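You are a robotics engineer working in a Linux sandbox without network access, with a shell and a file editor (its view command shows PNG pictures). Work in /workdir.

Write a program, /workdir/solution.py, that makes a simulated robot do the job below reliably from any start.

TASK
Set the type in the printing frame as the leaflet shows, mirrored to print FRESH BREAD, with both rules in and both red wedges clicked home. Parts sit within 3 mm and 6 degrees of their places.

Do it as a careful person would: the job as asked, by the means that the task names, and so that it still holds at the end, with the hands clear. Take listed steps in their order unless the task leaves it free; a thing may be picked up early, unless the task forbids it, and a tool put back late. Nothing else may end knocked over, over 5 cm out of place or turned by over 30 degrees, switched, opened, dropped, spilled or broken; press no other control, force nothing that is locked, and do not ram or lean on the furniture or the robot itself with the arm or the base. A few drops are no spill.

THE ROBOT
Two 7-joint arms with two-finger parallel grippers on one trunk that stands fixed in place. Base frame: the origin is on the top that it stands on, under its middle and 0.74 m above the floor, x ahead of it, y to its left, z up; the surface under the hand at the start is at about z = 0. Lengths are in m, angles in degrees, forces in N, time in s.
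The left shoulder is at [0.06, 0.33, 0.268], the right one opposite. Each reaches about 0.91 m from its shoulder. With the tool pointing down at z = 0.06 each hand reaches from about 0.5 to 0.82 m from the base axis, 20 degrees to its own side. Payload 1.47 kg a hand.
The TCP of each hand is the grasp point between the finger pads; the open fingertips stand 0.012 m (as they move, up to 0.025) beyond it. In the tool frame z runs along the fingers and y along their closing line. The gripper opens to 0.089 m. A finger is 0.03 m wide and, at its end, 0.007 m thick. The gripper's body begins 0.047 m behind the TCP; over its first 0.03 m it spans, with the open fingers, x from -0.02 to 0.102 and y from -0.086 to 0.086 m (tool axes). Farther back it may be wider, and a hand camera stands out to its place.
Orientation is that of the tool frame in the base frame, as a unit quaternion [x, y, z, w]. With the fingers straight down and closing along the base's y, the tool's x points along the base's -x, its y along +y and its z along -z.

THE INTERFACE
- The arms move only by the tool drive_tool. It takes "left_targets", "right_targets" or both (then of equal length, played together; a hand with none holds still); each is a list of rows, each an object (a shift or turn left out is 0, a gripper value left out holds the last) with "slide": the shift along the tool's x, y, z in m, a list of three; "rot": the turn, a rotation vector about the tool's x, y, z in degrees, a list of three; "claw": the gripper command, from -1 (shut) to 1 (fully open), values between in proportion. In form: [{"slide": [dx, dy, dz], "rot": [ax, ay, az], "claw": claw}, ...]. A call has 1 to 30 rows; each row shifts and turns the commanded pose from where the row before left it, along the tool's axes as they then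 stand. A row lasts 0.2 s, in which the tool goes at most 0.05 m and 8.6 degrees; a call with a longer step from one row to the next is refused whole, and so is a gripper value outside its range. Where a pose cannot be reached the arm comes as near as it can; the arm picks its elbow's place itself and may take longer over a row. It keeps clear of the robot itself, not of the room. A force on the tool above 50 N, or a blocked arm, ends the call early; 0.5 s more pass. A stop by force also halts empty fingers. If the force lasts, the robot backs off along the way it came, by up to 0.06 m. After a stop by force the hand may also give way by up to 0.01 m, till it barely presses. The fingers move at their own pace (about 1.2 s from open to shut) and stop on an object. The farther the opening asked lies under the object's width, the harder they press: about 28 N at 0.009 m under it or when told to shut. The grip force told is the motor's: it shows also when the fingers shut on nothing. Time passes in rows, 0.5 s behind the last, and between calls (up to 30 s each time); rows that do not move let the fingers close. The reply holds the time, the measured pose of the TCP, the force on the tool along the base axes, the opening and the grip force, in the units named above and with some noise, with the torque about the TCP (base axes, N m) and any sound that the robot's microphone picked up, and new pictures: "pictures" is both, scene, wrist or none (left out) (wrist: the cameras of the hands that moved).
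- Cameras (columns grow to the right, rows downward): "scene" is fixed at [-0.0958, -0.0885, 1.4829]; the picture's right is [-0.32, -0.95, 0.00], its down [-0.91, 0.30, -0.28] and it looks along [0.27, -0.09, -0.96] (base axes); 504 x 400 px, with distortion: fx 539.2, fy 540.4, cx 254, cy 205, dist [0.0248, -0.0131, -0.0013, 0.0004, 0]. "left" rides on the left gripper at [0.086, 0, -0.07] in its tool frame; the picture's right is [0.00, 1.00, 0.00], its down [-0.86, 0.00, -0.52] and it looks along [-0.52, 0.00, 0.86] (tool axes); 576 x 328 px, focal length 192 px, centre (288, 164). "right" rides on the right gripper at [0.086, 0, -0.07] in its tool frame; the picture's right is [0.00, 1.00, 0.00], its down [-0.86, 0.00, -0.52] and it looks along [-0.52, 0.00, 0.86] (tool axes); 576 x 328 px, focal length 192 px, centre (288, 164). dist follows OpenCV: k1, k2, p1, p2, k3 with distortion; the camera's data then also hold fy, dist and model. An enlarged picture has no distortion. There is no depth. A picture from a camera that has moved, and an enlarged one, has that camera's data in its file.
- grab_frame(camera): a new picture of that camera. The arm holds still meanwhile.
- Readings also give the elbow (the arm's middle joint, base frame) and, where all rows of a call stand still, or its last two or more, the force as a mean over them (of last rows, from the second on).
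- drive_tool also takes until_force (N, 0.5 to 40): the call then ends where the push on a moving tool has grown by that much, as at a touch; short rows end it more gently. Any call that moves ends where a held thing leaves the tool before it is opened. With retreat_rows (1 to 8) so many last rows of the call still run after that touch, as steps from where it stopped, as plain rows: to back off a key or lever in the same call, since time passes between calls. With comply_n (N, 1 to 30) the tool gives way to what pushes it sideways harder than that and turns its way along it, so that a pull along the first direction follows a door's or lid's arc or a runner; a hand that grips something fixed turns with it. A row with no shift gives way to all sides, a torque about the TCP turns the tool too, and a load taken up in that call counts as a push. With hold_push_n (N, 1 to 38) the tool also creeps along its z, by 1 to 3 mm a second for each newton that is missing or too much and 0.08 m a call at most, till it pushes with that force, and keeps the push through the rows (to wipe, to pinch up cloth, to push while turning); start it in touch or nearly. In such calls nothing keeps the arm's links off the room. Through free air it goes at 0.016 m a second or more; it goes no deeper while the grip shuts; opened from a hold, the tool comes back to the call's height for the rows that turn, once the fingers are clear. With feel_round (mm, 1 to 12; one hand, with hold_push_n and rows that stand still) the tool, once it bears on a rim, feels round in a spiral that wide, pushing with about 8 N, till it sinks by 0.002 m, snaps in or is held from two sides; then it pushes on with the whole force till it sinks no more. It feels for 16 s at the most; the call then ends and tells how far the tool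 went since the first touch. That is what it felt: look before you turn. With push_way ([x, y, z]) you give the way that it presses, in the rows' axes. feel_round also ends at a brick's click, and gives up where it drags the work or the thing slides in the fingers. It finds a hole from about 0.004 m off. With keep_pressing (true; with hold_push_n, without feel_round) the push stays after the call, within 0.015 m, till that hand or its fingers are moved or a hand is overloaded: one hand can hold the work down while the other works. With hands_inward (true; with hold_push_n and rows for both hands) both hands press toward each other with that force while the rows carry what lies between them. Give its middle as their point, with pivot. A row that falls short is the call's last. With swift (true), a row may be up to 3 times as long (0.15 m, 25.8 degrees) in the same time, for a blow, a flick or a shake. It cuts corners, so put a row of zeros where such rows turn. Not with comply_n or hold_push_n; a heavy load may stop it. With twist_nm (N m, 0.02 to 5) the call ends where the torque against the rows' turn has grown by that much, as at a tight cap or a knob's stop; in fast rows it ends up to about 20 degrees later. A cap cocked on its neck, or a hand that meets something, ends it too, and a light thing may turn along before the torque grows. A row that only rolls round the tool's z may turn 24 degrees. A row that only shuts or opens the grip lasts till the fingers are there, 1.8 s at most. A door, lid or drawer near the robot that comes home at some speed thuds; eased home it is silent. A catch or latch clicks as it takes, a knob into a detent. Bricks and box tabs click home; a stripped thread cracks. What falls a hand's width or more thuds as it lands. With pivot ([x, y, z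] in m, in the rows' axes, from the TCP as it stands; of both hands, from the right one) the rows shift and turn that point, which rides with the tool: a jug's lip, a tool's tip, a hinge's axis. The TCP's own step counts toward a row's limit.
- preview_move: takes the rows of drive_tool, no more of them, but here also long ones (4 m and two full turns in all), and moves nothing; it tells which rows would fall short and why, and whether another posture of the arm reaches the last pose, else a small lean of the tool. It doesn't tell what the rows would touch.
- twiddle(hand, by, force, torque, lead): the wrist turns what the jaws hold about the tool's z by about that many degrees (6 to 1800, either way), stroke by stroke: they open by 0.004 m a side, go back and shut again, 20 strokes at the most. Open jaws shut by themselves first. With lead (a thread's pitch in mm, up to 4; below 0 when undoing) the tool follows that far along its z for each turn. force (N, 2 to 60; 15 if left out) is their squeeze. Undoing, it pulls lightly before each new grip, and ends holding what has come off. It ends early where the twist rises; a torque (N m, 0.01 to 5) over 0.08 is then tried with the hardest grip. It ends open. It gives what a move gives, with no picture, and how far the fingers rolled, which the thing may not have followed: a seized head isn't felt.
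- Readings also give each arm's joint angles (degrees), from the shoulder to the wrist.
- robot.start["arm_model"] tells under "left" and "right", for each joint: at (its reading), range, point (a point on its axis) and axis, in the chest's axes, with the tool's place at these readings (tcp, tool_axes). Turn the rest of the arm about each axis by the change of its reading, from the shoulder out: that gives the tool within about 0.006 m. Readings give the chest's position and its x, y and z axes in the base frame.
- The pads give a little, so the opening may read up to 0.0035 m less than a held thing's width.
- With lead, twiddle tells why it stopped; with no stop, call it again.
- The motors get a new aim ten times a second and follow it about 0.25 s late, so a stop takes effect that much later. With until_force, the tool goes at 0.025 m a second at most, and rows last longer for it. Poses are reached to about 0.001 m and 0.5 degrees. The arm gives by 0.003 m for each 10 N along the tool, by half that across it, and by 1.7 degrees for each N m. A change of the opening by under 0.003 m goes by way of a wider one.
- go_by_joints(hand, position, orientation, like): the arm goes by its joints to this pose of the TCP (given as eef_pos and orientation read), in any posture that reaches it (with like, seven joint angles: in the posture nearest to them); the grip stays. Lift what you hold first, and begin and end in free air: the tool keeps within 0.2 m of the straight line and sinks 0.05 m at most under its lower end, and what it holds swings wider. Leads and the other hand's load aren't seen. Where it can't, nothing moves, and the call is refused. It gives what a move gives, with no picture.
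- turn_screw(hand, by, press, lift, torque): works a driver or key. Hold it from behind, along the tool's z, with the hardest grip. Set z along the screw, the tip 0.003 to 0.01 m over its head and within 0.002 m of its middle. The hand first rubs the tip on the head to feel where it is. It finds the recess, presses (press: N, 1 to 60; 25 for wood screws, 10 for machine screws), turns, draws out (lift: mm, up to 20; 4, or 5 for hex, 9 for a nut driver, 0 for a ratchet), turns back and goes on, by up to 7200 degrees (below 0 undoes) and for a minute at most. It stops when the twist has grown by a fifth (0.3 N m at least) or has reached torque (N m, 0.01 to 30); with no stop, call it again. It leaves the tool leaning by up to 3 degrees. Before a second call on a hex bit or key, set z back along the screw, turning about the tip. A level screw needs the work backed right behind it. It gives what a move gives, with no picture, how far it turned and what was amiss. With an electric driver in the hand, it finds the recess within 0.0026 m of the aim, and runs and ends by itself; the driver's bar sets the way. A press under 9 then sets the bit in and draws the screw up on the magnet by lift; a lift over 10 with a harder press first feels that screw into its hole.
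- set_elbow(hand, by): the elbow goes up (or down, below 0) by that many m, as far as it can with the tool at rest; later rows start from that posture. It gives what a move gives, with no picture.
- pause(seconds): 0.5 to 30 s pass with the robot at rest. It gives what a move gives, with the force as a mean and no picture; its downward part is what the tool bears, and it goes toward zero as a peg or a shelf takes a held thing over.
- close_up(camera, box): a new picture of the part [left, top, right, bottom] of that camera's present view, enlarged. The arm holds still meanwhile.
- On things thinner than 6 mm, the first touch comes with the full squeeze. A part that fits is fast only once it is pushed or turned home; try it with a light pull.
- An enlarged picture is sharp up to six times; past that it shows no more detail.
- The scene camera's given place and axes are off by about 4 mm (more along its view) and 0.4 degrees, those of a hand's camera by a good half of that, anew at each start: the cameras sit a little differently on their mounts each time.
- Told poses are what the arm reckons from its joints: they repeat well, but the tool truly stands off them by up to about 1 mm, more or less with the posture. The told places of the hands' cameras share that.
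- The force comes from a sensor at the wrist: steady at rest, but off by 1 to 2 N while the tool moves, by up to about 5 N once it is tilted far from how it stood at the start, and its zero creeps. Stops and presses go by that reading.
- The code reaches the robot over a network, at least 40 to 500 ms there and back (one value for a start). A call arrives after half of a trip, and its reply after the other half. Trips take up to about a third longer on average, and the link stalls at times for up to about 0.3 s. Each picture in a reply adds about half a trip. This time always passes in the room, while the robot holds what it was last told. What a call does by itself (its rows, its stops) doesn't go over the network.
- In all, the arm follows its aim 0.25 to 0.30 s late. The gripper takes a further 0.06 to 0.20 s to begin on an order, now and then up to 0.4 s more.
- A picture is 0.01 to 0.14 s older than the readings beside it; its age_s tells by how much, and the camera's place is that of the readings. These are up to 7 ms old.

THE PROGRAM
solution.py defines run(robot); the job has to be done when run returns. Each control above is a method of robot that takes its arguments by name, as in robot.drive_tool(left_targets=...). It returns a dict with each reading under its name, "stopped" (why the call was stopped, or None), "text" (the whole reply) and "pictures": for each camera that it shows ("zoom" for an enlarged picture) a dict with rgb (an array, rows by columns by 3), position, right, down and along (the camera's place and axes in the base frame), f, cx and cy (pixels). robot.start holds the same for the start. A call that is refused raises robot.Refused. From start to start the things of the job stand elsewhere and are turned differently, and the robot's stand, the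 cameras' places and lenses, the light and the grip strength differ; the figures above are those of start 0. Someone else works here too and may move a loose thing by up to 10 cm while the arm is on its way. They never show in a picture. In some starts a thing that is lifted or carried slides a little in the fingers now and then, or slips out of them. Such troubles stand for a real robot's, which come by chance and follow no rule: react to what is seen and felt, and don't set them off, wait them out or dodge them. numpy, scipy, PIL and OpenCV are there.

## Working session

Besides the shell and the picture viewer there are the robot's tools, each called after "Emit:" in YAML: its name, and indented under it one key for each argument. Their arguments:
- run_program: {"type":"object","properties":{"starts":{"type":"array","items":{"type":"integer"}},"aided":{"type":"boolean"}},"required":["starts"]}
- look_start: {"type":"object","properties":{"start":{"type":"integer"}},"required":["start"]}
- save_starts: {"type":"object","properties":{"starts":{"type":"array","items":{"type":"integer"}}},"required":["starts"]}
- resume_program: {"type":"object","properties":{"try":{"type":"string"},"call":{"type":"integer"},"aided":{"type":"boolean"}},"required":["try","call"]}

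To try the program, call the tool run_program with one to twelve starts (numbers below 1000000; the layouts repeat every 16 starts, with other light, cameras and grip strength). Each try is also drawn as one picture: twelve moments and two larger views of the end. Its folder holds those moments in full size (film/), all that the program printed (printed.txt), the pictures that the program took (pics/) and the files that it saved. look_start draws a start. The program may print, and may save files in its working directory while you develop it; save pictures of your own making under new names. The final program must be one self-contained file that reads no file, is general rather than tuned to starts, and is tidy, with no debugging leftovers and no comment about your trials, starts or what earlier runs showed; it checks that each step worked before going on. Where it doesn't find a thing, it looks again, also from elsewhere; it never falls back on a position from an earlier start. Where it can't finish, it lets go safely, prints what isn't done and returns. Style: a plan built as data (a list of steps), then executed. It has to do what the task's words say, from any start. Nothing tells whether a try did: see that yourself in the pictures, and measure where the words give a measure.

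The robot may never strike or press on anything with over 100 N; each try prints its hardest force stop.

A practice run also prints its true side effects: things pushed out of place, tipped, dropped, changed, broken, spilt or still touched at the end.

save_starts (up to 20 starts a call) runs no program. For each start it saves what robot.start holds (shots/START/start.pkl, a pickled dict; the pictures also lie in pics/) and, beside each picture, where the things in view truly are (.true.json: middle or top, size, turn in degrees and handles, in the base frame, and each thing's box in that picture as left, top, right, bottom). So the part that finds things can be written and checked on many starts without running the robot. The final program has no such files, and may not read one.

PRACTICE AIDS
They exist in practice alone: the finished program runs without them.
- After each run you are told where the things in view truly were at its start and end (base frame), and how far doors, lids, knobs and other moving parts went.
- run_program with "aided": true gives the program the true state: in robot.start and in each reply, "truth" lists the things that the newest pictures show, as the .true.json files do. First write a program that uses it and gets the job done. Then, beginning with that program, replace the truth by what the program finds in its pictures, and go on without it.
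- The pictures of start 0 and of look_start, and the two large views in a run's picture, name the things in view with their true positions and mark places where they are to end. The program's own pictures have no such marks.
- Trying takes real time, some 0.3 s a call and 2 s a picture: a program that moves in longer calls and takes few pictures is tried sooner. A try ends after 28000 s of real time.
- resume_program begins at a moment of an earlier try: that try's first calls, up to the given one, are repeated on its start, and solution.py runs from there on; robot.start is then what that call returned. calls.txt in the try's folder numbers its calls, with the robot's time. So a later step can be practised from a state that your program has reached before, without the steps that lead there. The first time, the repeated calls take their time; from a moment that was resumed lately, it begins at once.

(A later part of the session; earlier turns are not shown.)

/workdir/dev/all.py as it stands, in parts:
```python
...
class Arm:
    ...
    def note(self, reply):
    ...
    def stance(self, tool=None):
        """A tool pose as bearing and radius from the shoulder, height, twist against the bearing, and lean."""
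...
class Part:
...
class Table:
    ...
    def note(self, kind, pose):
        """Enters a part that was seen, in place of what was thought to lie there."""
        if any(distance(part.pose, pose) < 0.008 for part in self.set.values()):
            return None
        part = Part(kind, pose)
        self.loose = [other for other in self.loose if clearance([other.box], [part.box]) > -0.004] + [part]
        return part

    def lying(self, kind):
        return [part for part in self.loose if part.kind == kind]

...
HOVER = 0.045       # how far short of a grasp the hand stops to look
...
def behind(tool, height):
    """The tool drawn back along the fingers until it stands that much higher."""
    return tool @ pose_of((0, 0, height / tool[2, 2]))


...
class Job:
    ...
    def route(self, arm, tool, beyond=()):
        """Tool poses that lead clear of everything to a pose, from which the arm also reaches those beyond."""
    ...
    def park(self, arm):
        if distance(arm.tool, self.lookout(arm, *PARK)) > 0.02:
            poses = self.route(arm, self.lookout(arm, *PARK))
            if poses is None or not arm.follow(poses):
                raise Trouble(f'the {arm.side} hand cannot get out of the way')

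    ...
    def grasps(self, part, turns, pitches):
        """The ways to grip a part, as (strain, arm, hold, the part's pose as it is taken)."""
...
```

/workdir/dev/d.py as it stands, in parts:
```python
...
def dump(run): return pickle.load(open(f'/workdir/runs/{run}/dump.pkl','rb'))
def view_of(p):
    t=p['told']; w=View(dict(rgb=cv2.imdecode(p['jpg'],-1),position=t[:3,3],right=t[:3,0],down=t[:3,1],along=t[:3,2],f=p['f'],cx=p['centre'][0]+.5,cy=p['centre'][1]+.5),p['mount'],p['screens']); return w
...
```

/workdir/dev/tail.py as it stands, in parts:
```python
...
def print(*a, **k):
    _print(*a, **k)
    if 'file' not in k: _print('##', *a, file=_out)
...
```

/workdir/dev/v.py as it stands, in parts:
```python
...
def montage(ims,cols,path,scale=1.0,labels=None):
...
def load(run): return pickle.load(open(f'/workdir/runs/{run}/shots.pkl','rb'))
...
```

```bash
cd /workdir/runs; cat $(ls -d 014*)/log.txt | cut -c1-800
```

```text
['stopped', 'text', 'clock', 'left_eef_pos', 'left_orientation', 'left_contact_force', 'left_torque', 'left_grip_width', 'left_gripper_force', 'left_joint angles', 'left_elbow', 'right_eef_pos', 'right_orientation', 'right_contact_force', 'right_torque', 'right_grip_width', 'right_gripper_force', 'right_joint angles', 'right_elbow', "left joints allow a turn about the tool's z of", 'chest position', 'chest axes', 'pictures']
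TEXT [65, 0.11, 0.04, -90, 0, 0, 0] 17 left hand would fall short: row 15, 16, 17 (row 15: the arm would meet the robot's body; short by 0.026 m and 0.0 degrees; no clear posture reaches the last pose from here)
TEXT [65, 0.11, 0.04, -45, 0, 0, 0] 13 left hand would fall short: row 11, 12, 13 (row 11: joint 2, 4 at its end (1 is at the shoulder); short by 0.021 m and 0.0 degrees; no clear posture reaches the last pose from here)
TEXT [65, 0.11, 0.04, 0, 0, 0, 0] 13 left hand would fall short: row 11, 12, 13 (row 11: joint 2, 4 at its end (1 is at the shoulder); short by 0.02 m and 0.0 degrees; no clear posture reaches the last pose from here; it does with the tool turned by [-14.0, -5.0, 0.0] degrees about the base axes)
TEXT [65, 0.11, 0.04, 45, 0, 0, 0] 14 left hand would fall short: row 12, 13, 14 (row 12: joint 2, 4 at its end (1 is at the shoulder); short by 0.021 m and 0.0 degrees; no clear posture reaches the last pose from here; it does with the tool turned by [-5.0, 14.0, 0.0] degrees about the base axes)
near 65 0 0.11 xxxxx
TEXT [65, 0.135, 0.04, -45, 0, 0, 0] 13 left hand would fall short: row 12, 13 (row 12: joint 2, 4 at its end (1 is at the shoulder); short by 0.021 m and 0.0 degrees; another posture of the arm reaches the last pose)
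near 65 0 0.135 xxxxx
TEXT [65, 0.16, 0.04, -90, 0, 0, 0] 16 left hand would fall short: row 16 (row 16: joint 4 at its end (1 is at the shoulder); short by 0.02 m and 0.0 degrees; another posture of the arm reaches the last pose)
near 65 0 0.16 xxxxx
near 65 0 0.19 .....
TEXT [65, 0.11, 0.04, -45, 0, -12, 0] 13 left hand would fall short: row 12, 13 (row 12: the arm would meet the robot's body; short by 0.005 m and 0.0 degrees; no clear posture reaches the last pose from here)
TEXT [65, 0.11, 0.04, 0, 0, -12, 0] 13 left hand would fall short: row 13 (row 13: joint 2, 4 at its end (1 is at the shoulder); short by 0.004 m and 0.0 degrees; another posture of the arm reaches the last pose)
near 65 -12 0.11 xxxxx
TEXT [65, 0.135, 0.04, -90, 0, -12, 0] 18 left hand would fall short: row 17, 18 (row 17: the arm would meet the robot's body; short by 0.023 m and 0.0 degrees; no clear posture reaches the last pose from here; it does with the tool turned by [-28.0, -10.0, 4.0] degrees about the base axes)
TEXT [65, 0.135, 0.04, 90, 0, -12, 0] 20 left hand would fall short: row 19, 20 (row 19: the arm would meet the robot's body; short by 0.02 m and 0.0 degrees; no clear posture reaches the last pose from here; it does with the tool turned by [-13.0, 6.0, -3.0] degrees about the base axes)
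near 65 -12 0.135 x...x
TEXT [65, 0.16, 0.04, -90, 0, -12, 0] 17 left hand would fall short: row 17 (row 17: the arm would meet the robot's body; short by 0.017 m and 0.0 degrees; another posture of the arm reaches the last pose)
near 65 -12 0.16 x...x
near 65 -12 0.19 .....
near 65 -24 0.11 xx..x
TEXT [65, 0.135, 0.04, -90, 0, -24, 0] 18 left hand would fall short: row 17, 18 (row 17: the arm would meet the robot's body; short by 0.025 m and 0.0 degrees; no clear posture reaches the last pose from here; it does with the tool turned by [-12.0, 6.0, 6.0] degrees about the base axes)
near 65 -24 0.135 x...x
near 65 -24 0.16 .....
near 65 -24 0.19 .....
near -30 0 0.11 xxxxx
TEXT [-30, 0.135, 0.04, -90, 0, 0, 0] 30 left hand would fall short: row 29, 30 (row 29: joint 4 at its end (1 is at the shoulder); short by 0.023 m and 0.0 degrees; no clear posture reaches the last pose from here; it does with the tool turned by [15.0, 26.0, 0.0] degrees about the base axes)
TEXT [-30, 0.135, 0.04, 90, 0, 0, 0] 21 left hand would fall short: row 20, 21 (row 20: joint 4 at its end (1 is at the shoulder); short by 0.023 m and 0.0 degrees; no clear posture reaches the last pose from here)
near -30 0 0.135 xxxxx
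near -30 0 0.16 xxxxx
near -30 0 0.19 .....
near -30 -12 0.11 xxxxx
TEXT [-30, 0.135, 0.04, -90, 0, -12, 0] 30 left hand would fall short: row 29, 30 (row 29: the arm would meet the robot's body; short by 0.024 m and 0.0 degrees; no clear posture reaches the last pose from here; it does with the tool turned by [15.0, 25.0, 6.0] degrees about the base axes)
near -30 -12 0.135 x...x
TEXT [-30, 0.16, 0.04, 90, 0, -12, 0] 20 left hand would fall short: row 20 (row 20: joint 4 at its end (1 is at the shoulder); short by 0.012 m and 0.0 degrees; no clear posture reaches the last pose from here; it does with the tool turned by [7.0, 13.0, -3.0] degrees about the base axes)
near -30 -12 0.16 x...x
near -30 -12 0.19 .....
near -30 -24 0.11 xx.xx
near -30 -24 0.135 x...x
TEXT [-30, 0.16, 0.04, 90, 0, -24, 0] 20 left hand would fall short: row 20 (row 20: the arm would meet the robot's body; short by 0.003 m and 0.0 degrees; no clear posture reaches the last pose from here; it does with the tool turned by [7.0, 12.0, -6.0] degrees about the base axes)
near -30 -24 0.16 ....x
near -30 -24 0.19 .....
TEXT [-20, 0.3, 0.025, 0, 0, 50, 0] 22 left hand would fall short: row 20 (row 20: the arm would meet the robot's body; short by 0.002 m and 4.0 degrees; no clear posture reaches the last pose from here; it does with the tool turned by [9.0, -3.0, 11.0] degrees about the base axes)
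lean 50 0.3 ...x...
lean 50 0.38 .......
lean 50 0.46 .......
TEXT [-20, 0.54, 0.025, -150, 0, 50, 0] 30 left hand would fall short: row 29, 30 (row 29: the arm is stretched; short by 0.01 m and 2.0 degrees; no clear posture reaches the last pose from here; it does with the tool turned by [3.0, -15.0, 0.0] degrees about the base axes)
lean 50 0.54 x......
TEXT [-20, 0.62, 0.025, -150, 0, 50, 0] 30 left hand would fall short: row 26, 27, 28, 29, 30 (row 26: the arm is stretched; short by 0.002 m and 3.0 degrees; no clear posture reaches the last pose from here)
TEXT [-20, 0.62, 0.025, 150, 0, 50, 0] 30 left hand would fall short: row 25, 26, 27, 28, 29, 30 (row 25: the arm is stretched; short by 0.001 m and 3.0 degrees; no clear posture reaches the last pose from here)
lean 50 0.62 x.....x
lean 66 0.3 ...x...
lean 66 0.38 ...x...
lean 66 0.46 .......
TEXT [-20, 0.54, 0.025, -150, 0, 66, 0] 30 left hand would fall short: row 27, 28, 29, 30 (row 27: the arm is stretched; short by 0.002 m and 4.0 degrees; no clear posture reaches the last pose from here; it does with the tool turned by [-5.0, -22.0, 19.0] degrees about the base axes)
TEXT [-20, 0.54, 0.025, 150, 0, 66, 0] 30 left hand would fall short: row 26, 27, 28, 29, 30 (row 26: the arm is stretched; short by 0.002 m and 4.0 degrees; no clear posture reaches the last pose from here; it does with the tool turned by [-11.0, -20.0, -19.0] degrees about the base axes)
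lean 66 0.54 x.....x
TEXT [-20, 0.62, 0.025, 150, 0, 66, 0] 30 left hand would fall short: row 24, 25, 26, 27, 28, 29, 30 (row 24: the arm is stretched; short by 0.002 m and 4.0 degrees; no clear posture reaches the last pose from here)
lean 66 0.62 x.....x
```

```bash
cd /workdir/runs; grep "set_part (the E in the near" 013_start1/log.txt; awk '$2>380 && $2<480' 013_start1/calls.txt | uniq -f2 -c | head -30; grep "> pick\|> put_down" 013_start1/log.txt | cut -c1-150
```

```text
> set_part (the E in the near row) t=477 cpu=22
      1 329 380.5 s drive_tool
      1 330 380.8 s preview_move
      1 331 384.0 s drive_tool
      2 332 384.4 s close_up
      7 334 386.1 s drive_tool
      2 341 397.3 s close_up
      2 343 398.3 s preview_move
      1 345 399.8 s drive_tool
      1 346 400.1 s preview_move
      1 347 405.3 s drive_tool
      1 348 405.6 s close_up
      4 349 407.2 s drive_tool
      1 353 412.8 s preview_move
      1 354 417.4 s drive_tool
      2 355 417.7 s close_up
      8 357 419.7 s drive_tool
      2 365 432.1 s close_up
      1 367 433.2 s preview_move
      1 368 439.8 s drive_tool
      3 369 440.2 s preview_move
      1 372 442.0 s drive_tool
      2 373 442.4 s preview_move
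      1 375 450.3 s drive_tool
      1 376 450.5 s close_up
      5 377 452.9 s drive_tool
      1 382 459.4 s preview_move
      1 383 462.5 s drive_tool
      2 384 462.7 s close_up
      8 386 464.5 s drive_tool
      2 394 477.1 s close_up
> pick (left, Part(F <0.2821 -0.1760 0.0016 y6.1 t0.5>), Hold(kind='F', turn=180, pitch=0), <0.2821 -0.1760 0.0016 y6.1 t0.0>) t=157 cpu=18
> pick (left, Part(R <0.3881 -0.0964 0.0027 y-55.8 t0.9>), Hold(kind='R', turn=180, pitch=0), <0.3881 -0.0964 0.0027 y-55.8 t0.0>) t=196 cpu=18
> pick (right, Part(E <0.0888 -0.2190 -0.0034 y-78.9 t0.8>), Hold(kind='E', turn=0, pitch=-24), <0.0888 -0.2190 -0.0034 y-78.9 t0.0>) t=236 cpu=19
> put_down (right, <0.2000 0.0000 0.0000 y-90.0 t0.0>) t=258 cpu=19
> pick (right, Part(E <0.2002 0.0006 0.0009 y-90.2 t0.1>), Hold(kind='E', turn=0, pitch=0), <0.2002 0.0006 0.0009 y-90.2 t0.0>) t=271 cpu=19
> pick (left, Part(S <0.2292 0.4755 -0.0017 y42.6 t3.2>), Hold(kind='S', turn=180, pitch=0), <0.2292 0.4755 -0.0017 y42.6 t0.0>) t=309 cpu=20
> pick (right, Part(H <0.0597 -0.0831 -0.0016 y157.4 t2.1>), Hold(kind='H', turn=0, pitch=-24), <0.0597 -0.0831 -0.0016 y157.4 t0.0>) t=345 cpu=20
> put_down (right, <0.1400 -0.0300 0.0000 y180.0 t0.0>) t=360 cpu=21
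> pick (right, Part(H <0.1395 -0.0303 0.0007 y-179.8 t0.2>), Hold(kind='H', turn=0, pitch=0), <0.1395 -0.0303 0.0007 y-179.8 t0.0>) t=370 cpu=21
> pick (right, Part(B <0.3201 -0.3805 -0.0032 y-49.9 t6.3>), Hold(kind='B', turn=0, pitch=0), <0.3201 -0.3805 -0.0032 y-49.9 t6.3>) t=397 cpu=21
> pick (left, Part(R <0.3375 -0.2667 0.0034 y-21.6 t0.4>), Hold(kind='R', turn=180, pitch=0), <0.3375 -0.2667 0.0034 y-21.6 t0.0>) t=440 cpu=22
```

```bash
cd /workdir/dev; cat > e8.py <<'E'

def run(robot):
    import pickle
    np.set_printoptions(precision=2, suppress=True, linewidth=220, legacy='1.25')
    out = open('log.txt', 'w')
    P = lambda *a: print(*a, file=out, flush=True)
    P(list(robot.start.keys()))
    first = pickle.load(open('/workdir/shots/1/start.pkl', 'rb'))
    real = robot.start
    robot.start = first
    job = Job(robot)
    reply = robot.pause(seconds=0.5)
    for a in job.arms: a.note(reply)
    D = pickle.load(open('/workdir/runs/013_start1/dump.pkl', 'rb'))
    job.table.frame, job.table.leaflet = D['frame'], D['leaflet']
    job.table.loose = [Part(k, p) for k, p in D['loose']]
    arm = job.arms[0]
    P(reply['left_joint angles'], reply['left_elbow'], arm.stance())
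    pv = robot.preview_move
    def pv2(**k):
        r = pv(**k); P('   prev', len(k['left_targets']), r['text'][:330]); return r
    robot.preview_move = pv2
    part = job.table.lying('E')[0]
    def attempt():
        for s, a, hold, pose in sorted(job.grasps(part, (0, 90, 180, 270), (0, -12, 12, -24, 24)), key=lambda g: g[0])[:2]:
            P(s, a.side, hold, a.stance(pose @ hold.tool))
            P(job.route(arm, behind(pose @ hold.tool, HOVER), [pose @ hold.tool]) is not None)
    attempt()
    job.park(arm); P('parked', arm.reply['left_joint angles'], arm.reply['left_elbow'])
    attempt()
    out.close()
E
cat all.py e8.py > ../solution.py
```

```text
(no output)
```

Emit:
resume_program:
  try: "013_start1"
  call: 395

```text
start 1: the program ran to its end; ended at 493 s after 29 calls; force stops 0; side effects: none; picture: runs/015_start1/film.png
truly, at the start (base frame, m): letter f block middle [0.282, -0.174, 0.016], turned 6.0 degrees; letter r block middle [0.388, -0.096, 0.016], turned -56.0 degrees; letter s block middle [0.236, 0.473, 0.016], turned 41.0 degrees; letter h block middle [0.064, -0.082, 0.012], turned 158.0 degrees; letter b block middle [0.324, -0.38, 0.012], turned -49.0 degrees; letter r block middle [0.339, -0.266, 0.016], turned -22.0 degrees; letter e block middle [0.112, 0.452, 0.012], turned -14.0 degrees; letter a block middle [0.386, 0.421, 0.016], turned 59.0 degrees; letter d block middle [0.401, 0.562, 0.016], turned -56.0 degrees; line rule middle [0.395, 0.144, 0.012], turned -104.0 degrees; line rule middle [0.38, 0.01, 0.012], turned 3.0 degrees; locking wedge middle [0.515, -0.059, 0.011], turned 72.0 degrees; locking wedge middle [0.397, 0.514, 0.015], turned -88.0 degrees; letter p block middle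 [0.305, -0.103, 0.016], turned -173.0 degrees; letter k block middle [0.32, 0.42, 0.016], turned -84.0 degrees; type tray middle [0.305, -0.175, 0.006], turned -90.0 degrees
truly, at the end (base frame, m): letter f block middle [0.287, 0.081, 0.02], turned -90.0 degrees; letter r block middle [0.287, 0.11, 0.02], turned -90.0 degrees; letter e block middle [0.287, 0.141, 0.02], turned -90.0 degrees; letter s block middle [0.288, 0.17, 0.02], turned -90.0 degrees; letter h block middle [0.287, 0.202, 0.02], turned -89.0 degrees; letter b block middle [0.232, 0.079, 0.02], turned -90.0 degrees; letter r block middle [0.232, 0.11, 0.02], turned -90.0 degrees; letter e block middle [0.112, 0.452, 0.012], turned -14.0 degrees; letter a block middle [0.386, 0.421, 0.016], turned 59.0 degrees; letter d block middle [0.401, 0.562, 0.016], turned -56.0 degrees; line rule middle [0.395, 0.144, 0.012], turned -104.0 degrees; line rule middle [0.38, 0.01, 0.012], turned 3.0 degrees; locking wedge middle [0.515, -0.059, 0.011], turned 72.0 degrees; locking wedge middle [0.397, 0.514, 0.015], turned -88.0 degrees; letter o block middle [0.232, 0.558, 0.016], turned -86.0 degrees; type tray middle [0.315, 0.492, 0.006], turned -86.0 degrees
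```

```bash
cd /workdir/runs; cat $(ls -d 015*)/log.txt | cut -c1-330
```

```text
['stopped', 'text', 'clock', 'left_eef_pos', 'left_orientation', 'left_contact_force', 'left_torque', 'left_grip_width', 'left_gripper_force', 'left_joint angles', 'left_elbow', 'right_eef_pos', 'right_orientation', 'right_contact_force', 'right_torque', 'right_grip_width', 'right_gripper_force', 'right_joint angles', 'right_elb
[-74.4, 40.8, 120.5, 162.2, -46.0, 52.3, -3.6] [0.1501, 0.4831, 0.5069] [-51.81   0.28   0.09 -37.86   0.24  -0.57  -0.  ]
2.745087028285991 left Hold(kind='E', turn=270, pitch=-12) [ 68.44   0.14   0.04   7.04   0.   -12.     0.  ]
   prev 24 left hand would fall short: row 20, 21, 22, 23, 24 (row 20: the arm would meet the robot's body; short by 0.015 m and 7.0 degrees; another posture of the arm reaches the last pose)
   prev 25 left hand would fall short: row 21, 22, 23, 24, 25 (row 21: the arm would meet the robot's body; short by 0.007 m and 3.0 degrees; another posture of the arm reaches the last pose)
   prev 28 left hand would fall short: row 27, 28 (row 27: joint 1, 2 at its end (1 is at the shoulder); short by 0.028 m and 0.0 degrees; another posture of the arm reaches the last pose)
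   prev 30 left hand would fall short: row 24, 25, 26, 27, 28, 29, 30 (row 24: the arm would meet the robot's body; short by 0.007 m and 4.0 degrees; another posture of the arm reaches the last pose)
   prev 30 left hand would fall short: row 29, 30 (row 29: joint 1, 2 at its end (1 is at the shoulder); short by 0.021 m and 0.0 degrees; another posture of the arm reaches the last pose)
   prev 30 left hand would fall short: row 29, 30 (row 29: joint 1, 2 at its end (1 is at the shoulder); short by 0.024 m and 0.0 degrees; another posture of the arm reaches the last pose)
False
3.0020540189136877 left Hold(kind='E', turn=270, pitch=-24) [ 68.68   0.14   0.04   6.8    0.   -24.     0.  ]
   prev 24 left hand would fall short: row 24 (row 24: joint 1, 2 at its end (1 is at the shoulder); short by 0.026 m and 0.0 degrees; another posture of the arm reaches the last pose)
   prev 25 left hand would fall short: row 25 (row 25: joint 1, 2 at its end (1 is at the shoulder); short by 0.026 m and 0.0 degrees; another posture of the arm reaches the last pose)
   prev 28 left hand would fall short: row 28 (row 28: joint 1, 2 at its end (1 is at the shoulder); short by 0.026 m and 0.0 degrees; another posture of the arm reaches the last pose)
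   prev 30 left hand would fall short: row 30 (row 30: joint 1, 2 at its end (1 is at the shoulder); short by 0.026 m and 0.0 degrees; another posture of the arm reaches the last pose)
   prev 30 left hand would fall short: row 30 (row 30: joint 1, 2 at its end (1 is at the shoulder); short by 0.026 m and 0.0 degrees; another posture of the arm reaches the last pose)
   prev 30 left hand would fall short: row 30 (row 30: joint 1, 2 at its end (1 is at the shoulder); short by 0.026 m and 0.0 degrees; another posture of the arm reaches the last pose)
False
   prev 20 every row is in reach
parked [-158.8, 63.5, 135.1, 133.4, -50.2, 88.4, 44.0] [-0.156, 0.453, 0.4322]
2.745087028285991 left Hold(kind='E', turn=270, pitch=-12) [ 68.44   0.14   0.04   7.04   0.   -12.     0.  ]
   prev 10 left hand would fall short: row 9, 10 (row 9: joint 1, 2 at its end (1 is at the shoulder); short by 0.025 m and 2.0 degrees; another posture of the arm reaches the last pose)
   prev 13 left hand would fall short: row 6, 7, 8, 9, 10, 11, 12, 13 (row 6: the arm would meet the robot's body; short by 0.009 m and 1.0 degrees; another posture of the arm reaches the last pose)
   prev 15 left hand would fall short: row 14, 15 (row 14: joint 1, 2 at its end (1 is at the shoulder); short by 0.025 m and 0.0 degrees; another posture of the arm reaches the last pose)
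   prev 16 left hand would fall short: row 15, 16 (row 15: joint 1, 2 at its end (1 is at the shoulder); short by 0.027 m and 0.0 degrees; another posture of the arm reaches the last pose)
   prev 14 left hand would fall short: row 7, 8, 9, 10, 11, 12, 13, 14 (row 7: the arm would meet the robot's body; short by 0.008 m and 1.0 degrees; another posture of the arm reaches the last pose)
   prev 15 left hand would fall short: row 14, 15 (row 14: joint 1, 2 at its end (1 is at the shoulder); short by 0.025 m and 0.0 degrees; another posture of the arm reaches the last pose)
   prev 16 left hand would fall short: row 15, 16 (row 15: joint 1, 2 at its end (1 is at the shoulder); short by 0.026 m and 0.0 degrees; another posture of the arm reaches the last pose)
False
3.0020540189136877 left Hold(kind='E', turn=270, pitch=-24) [ 68.68   0.14   0.04   6.8    0.   -24.     0.  ]
   prev 10 left hand would fall short: row 10 (row 10: joint 1, 2 at its end (1 is at the shoulder); short by 0.03 m and 0.0 degrees; another posture of the arm reaches the last pose)
   prev 13 left hand would fall short: row 7, 8, 9, 10, 11, 12, 13 (row 7: the arm would meet the robot's body; short by 0.019 m and 0.0 degrees; another posture of the arm reaches the last pose)
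   prev 16 left hand would fall short: row 16 (row 16: joint 1, 2 at its end (1 is at the shoulder); short by 0.03 m and 0.0 degrees; another posture of the arm reaches the last pose)
   prev 17 left hand would fall short: row 17 (row 17: joint 1, 2 at its end (1 is at the shoulder); short by 0.031 m and 0.0 degrees; another posture of the arm reaches the last pose)
   prev 14 left hand would fall short: row 8, 9, 10, 11, 12, 13, 14 (row 8: the arm would meet the robot's body; short by 0.019 m and 0.0 degrees; another posture of the arm reaches the last pose)
   prev 16 left hand would fall short: row 16 (row 16: joint 1, 2 at its end (1 is at the shoulder); short by 0.03 m and 0.0 degrees; another posture of the arm reaches the last pose)
   prev 17 left hand would fall short: row 17 (row 17: joint 1, 2 at its end (1 is at the shoulder); short by 0.031 m and 0.0 degrees; another posture of the arm reaches the last pose)
False
```

```bash
cd /workdir/dev; cat > t14.py <<'E'
from d import *
ims=[]
for s in range(16):
    st=pickle.load(open(f'/workdir/shots/{s}/start.pkl','rb'))
    if s<16: print(s,np.round(st['left_joint angles']).astype(int),np.round(st['right_joint angles']).astype(int))
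    ims.append(st['pictures']['scene']['rgb'][20:330])
v.montage(ims,4,'/tmp/a.png',0.62,list(range(16)))
E
python3 t14.py
```

```text
0 [  44    5    6   99    0   76 -130] [-80 -15  -8 113  -2  82  93]
1 [  58  -44  -42  125  -27   90 -156] [  37   -8    4  113    0   75 -140]
2 [  34   15   10   99   -3   66 -135] [-60 -30  26 122  13  86 142]
3 [  68  -46  -51  131  -35   84 -149] [  57  -19  -19  124   -6   74 -139]
4 [  13   15   26   86   -7   80 -141] [-87 -15  21 126   6  68 111]
5 [  32   15   13   94   -4   72 -134] [-59 -31  30 132  15  76 144]
6 [  26    7   13   89   -2   84 -141] [-61 -25  39 123  16  78 152]
7 [  18   11   20   88   -4   82 -142] [  62  -36  -49  124  -27   83 -157]
8 [  26    6   13  100   -2   74 -141] [  77  -31  -65  124  -29   73 -155]
9 [  19   22   21   84   -8   75 -139] [  81  -32  -74  118  -32   75 -160]
10 [  39  -16  -15  125   -4   70 -154] [  60  -24  -21  119   -9   84 -139]
11 [  35   16   10   98   -3   66 -134] [-80 -15  -8 122  -2  73  93]
12 [  42   -9  -14  120   -2   68 -151] [  59  -29  -22  124  -10   83 -139]
13 [  32   -8    8  108    1   80 -140] [-89 -17  26 121   8  74 114]
14 [   4   18   31   90  -10   74 -144] [-66 -16  44 123  12  68 153]
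15 [  41    4    8   98    0   78 -131] [-87 -15  -2 114   0  81  92]
```

View /tmp/a.png

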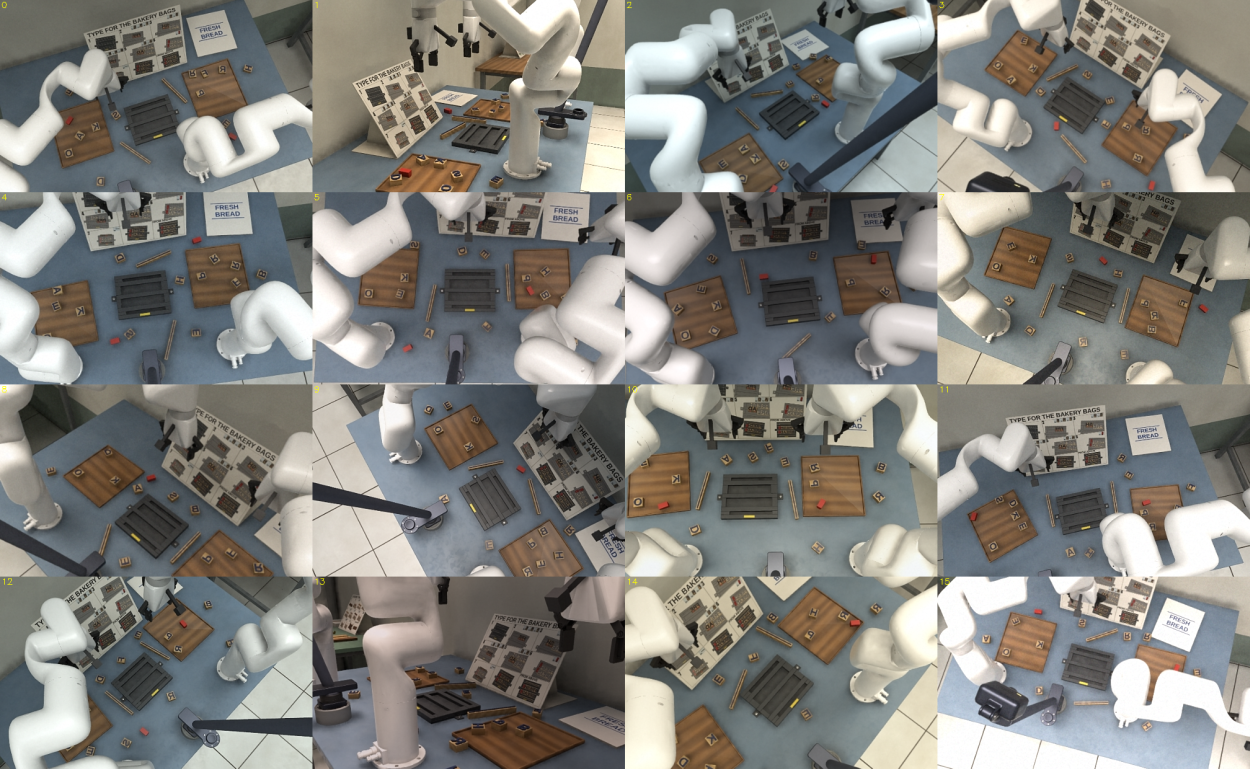

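```bash
cd /workdir/dev; cat > t15.py <<'E'
from d import *
def woodness(rgb):
    r,g,b=np.moveaxis(np.log(rgb+10),-1,0); w=2*g-r-b
    return w-np.median(w)
ims=[];lab=[]
for r,n in [('013_start5',136),('013_start5',141),('013_start6',20),('013_start2',24),('013_start8',163),('013_start3',30),('013_start4',40),('013_start1',25)]:
    D=dump(r); w=view_of(D['pics'][n]); rgb=cv2.GaussianBlur(w.rgb,(0,0),1.2); x=woodness(rgb)
    ims+= [w.rgb.astype(np.uint8), np.dstack([np.clip(128+x*400,0,255).astype(np.uint8)]*3)]; lab+=[f'{r[-1]}:{n}','']
v.montage(ims,4,'/tmp/a.png',0.58,lab)
E
python3 t15.py
```

```text
(no output)
```

View /tmp/a.png

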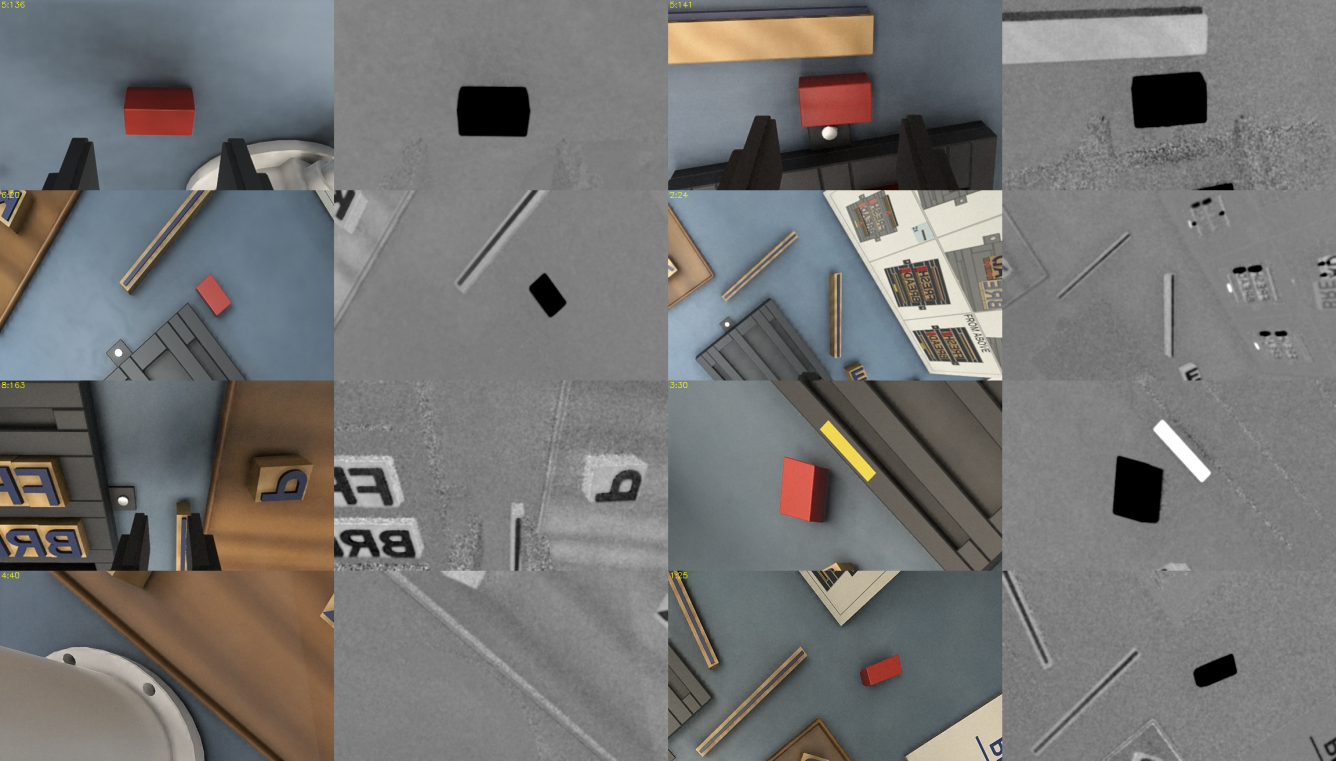

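```bash
cd /workdir/dev && sh build.sh && wc -l p*.py tail.py all.py && cat build.sh && cat p0_head.py && cat p2_geom.py
```

```text
    39 p0_head.py
    36 p1_glyphs.py
   159 p2_geom.py
   424 p3_vision.py
   139 p4_arm.py
    96 p5_table.py
   460 p6_job.py
    49 p7_plan.py
    86 tail.py
  1402 all.py
  2890 total
cd /workdir/dev; cat p[0-9]_*.py > all.py; cat all.py tail.py > ../solution.py; python3 -c "import all"
"""Sets FRESH BREAD in the printing frame, as the leaflet shows.

Poses are 4 x 4 matrices in the base frame; lengths are in m and angles in degrees. A part's own
frame stands at the middle of its foot, with x along the row (to the right) and y up the letter.
"""
from dataclasses import dataclass
from functools import lru_cache
from itertools import islice, product
from typing import Callable

import cv2
import numpy as np
from scipy.optimize import least_squares
from scipy.spatial.transform import Rotation

# ---------------------------------------------------------------- the things of the job

# Width, depth and height of each body; the ink of letters and rules stands RELIEF above it.
LETTER_WIDTHS = {'F': 0.0264, 'R': 0.0317, 'E': 0.0286, 'S': 0.0297, 'H': 0.0297, 'B': 0.0307,
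                 'A': 0.0332, 'D': 0.0308, 'K': 0.0322, 'O': 0.0335, 'P': 0.0288}
SIZES = {letter: (width, 0.036, 0.019) for letter, width in LETTER_WIDTHS.items()}
SIZES.update(rule=(0.161, 0.012, 0.019), wedge=(0.0199, 0.0357, 0.0207))
RELIEF = 0.0034
STRIPE = (0.158, 0.004)             # the ink of a rule
WEDGE_FOOT = (0.014, 0.0087)        # width of the wedge's foot and height of its taper
BEVEL = 0.0004

FRAME_SIZE = (0.2166, 0.1844, 0.019)
FRAME_FLOOR = 0.008
FRAME_BEVEL = (0.0007, 0.0016)      # how far it shows on the top and down a wall
FRAME_MARK = (-0.0201, 0.0201, -0.0892, -0.081)     # left, right, near, far
POCKETS = {
    'far rule': (-0.0753, 0.0874, 0.063, 0.0769),
    'far row': (-0.0870, 0.0835, 0.0081, 0.0466),
    'near row': (-0.0915, 0.0880, -0.0466, -0.0081),
    'near rule': (-0.0753, 0.0874, -0.0769, -0.063),
}
END_GAP, LETTER_GAP = 0.001, 0.0004   # the play at a row's right end and between its letters
LEAFLET = (0.42, 0.30, 22.0)        # width, height along the sheet, lean

# ---------------------------------------------------------------- geometry


def wrap(angle):
    return (angle + 180) % 360 - 180


def unit(v):
    v = np.asarray(v, float)
    return v / np.maximum(np.linalg.norm(v, axis=-1, keepdims=True), 1e-12)


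def pose_of(position=(0, 0, 0), yaw=0.0, pitch=0.0, roll=0.0):
    pose = np.eye(4)
    pose[:3, :3] = Rotation.from_euler('ZYX', [yaw, pitch, roll], degrees=True).as_matrix()
    pose[:3, 3] = position
    return pose


def nudge(step):
    """The pose for three shifts and a rotation vector in radians."""
    pose = np.eye(4)
    pose[:3, :3] = Rotation.from_rotvec(step[3:6]).as_matrix()
    pose[:3, 3] = step[:3]
    return pose


def offset_of(pose):
    """The inverse of nudge."""
    return np.r_[pose[:3, 3], Rotation.from_matrix(pose[:3, :3]).as_rotvec()]


def inverse(pose):
    return np.linalg.inv(pose)


def carry(pose, points):
    return np.asarray(points, float) @ pose[:3, :3].T + pose[:3, 3]


def shifted(pose, shift):
    """The pose moved along the base axes."""
    return pose_of(shift) @ pose


def yaw_of(pose):
    return np.degrees(np.arctan2(-pose[0, 1], pose[1, 1]))


def tilt_of(pose):
    return np.degrees(np.arccos(np.clip(pose[2, 2], -1, 1)))


def distance(a, b):
    """Level distance between two poses or points."""
    a, b = (np.asarray(p)[:2, 3] if np.ndim(p) == 2 else np.asarray(p)[:2] for p in (a, b))
    return float(np.linalg.norm(a - b))


def box(pose, low, high):
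    """A box as a pose at its middle and half its sizes."""
    low, high = np.asarray(low, float), np.asarray(high, float)
    middle = pose.copy()
    middle[:3, 3] = carry(pose, (low + high) / 2)
    return middle, np.abs(high - low) / 2


def corners(a_box):
    return carry(a_box[0], np.array(list(product((-1, 1), repeat=3))) * a_box[1])


def hidden(eye, points, boxes, margin=0.0):
    """Which points lie behind any of the boxes, seen from the eye."""
    result = np.zeros(len(points), bool)
    for middle, half in boxes:
        start = (eye - middle[:3, 3]) @ middle[:3, :3]
        way = (points - eye) @ middle[:3, :3] + 1e-12
        a, b = (-half - margin - start) / way, (half + margin - start) / way
        enter, leave = np.minimum(a, b).max(1), np.maximum(a, b).min(1)
        result |= (enter < leave) & (enter < 1) & (leave > 0)
    return result


def clearance(boxes, others):
    """The least gap between two sets of boxes, along separating axes; below 0 where they meet."""
    if not boxes or not others:
        return 1.0
    (a, ha), (b, hb) = (map(np.array, zip(*group)) for group in (boxes, others))
    ua, ub = np.broadcast_arrays(a[:, None, :3, :3].swapaxes(2, 3), b[None, :, :3, :3].swapaxes(2, 3))
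    crossed = np.cross(ua[:, :, :, None], ub[:, :, None]).reshape(len(a), len(b), 9, 3)
    axes = unit(np.concatenate([ua, ub, crossed + 1e-9], 2))
    apart = np.abs(np.einsum('ijkx,ijx->ijk', axes, a[:, None, :3, 3] - b[None, :, :3, 3]))
    reach_a = (np.abs(axes @ ua.swapaxes(2, 3)) * ha[:, None, None]).sum(3)
    reach_b = (np.abs(axes @ ub.swapaxes(2, 3)) * hb[None, :, None]).sum(3)
    return float((apart - reach_a - reach_b).max(2).min())


def rectangle(left, right, near, far):
    return np.array([[left, near], [right, near], [right, far], [left, far]])


def centred(width, depth):
    return rectangle(-width / 2, width / 2, -depth / 2, depth / 2)


def along_loops(loops, z, spacing):
    """Points along level closed loops, the loops' direction there and the normal to their right."""
    points, ways = [], []
    for loop in loops:
        for a, b in zip(loop, np.roll(loop, -1, 0)):
            count = max(1, int(np.linalg.norm(b - a) / spacing))
            for t in (np.arange(count) + 1) / (count + 1):
                points.append(np.r_[a + t * (b - a), z])
                ways.append(np.r_[unit(b - a), 0])
    ways = np.array(ways)
    return np.array(points), ways, np.cross(ways, [0, 0, 1])


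def fingertip(opening):
    """How far the fingertips stand beyond the TCP."""
    return float(np.interp(opening, [0, 0.011, 0.022, 0.036, 0.047, 0.058, 0.089],
                           [0.0242, 0.025, 0.025, 0.0244, 0.0232, 0.0212, 0.012]))


def finger_boxes(tool, opening):
    tip, inner = fingertip(opening), opening / 2
    sections = [(0.012, inner, inner + 0.007, tip - 0.004, tip),
                (0.015, inner, inner + 0.007, tip - 0.017, tip - 0.004),
                (0.015, inner, inner + 0.012, tip - 0.036, tip - 0.017),
                (0.016, inner, inner + 0.026, tip - 0.052, tip - 0.036),
                (0.020, 0.02, inner + 0.042, -0.085, tip - 0.052)]
    return [box(tool, (-x, side * y0, z0), (x, side * y1, z1))
            for x, y0, y1, z0, z1 in sections for side in (-1, 1)]


def palm_box(tool):
    return box(tool, (-0.04, -0.055, -0.25), (0.04, 0.055, -0.066))


def gripper_boxes(tool, opening):
    camera = box(tool, (0.04, -0.026, -0.12), (0.104, 0.026, -0.05))
    return finger_boxes(tool, opening) + [palm_box(tool), camera]


def part_box(kind, pose):
    width, depth, height = SIZES[kind]
    top = height + (0 if kind == 'wedge' else RELIEF)
    return box(pose, (-width / 2, -depth / 2, 0), (width / 2, depth / 2, top))


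def frame_box(frame):
    width, depth, height = FRAME_SIZE
    return box(frame, (-width / 2, -depth / 2, 0), (width / 2, depth / 2, height))


def leaflet_box(foot):
    width, height, lean = LEAFLET
    return box(foot @ pose_of(roll=-lean), (-width / 2 - 0.015, -0.005, 0), (width / 2 + 0.015, 0.14, height))
```

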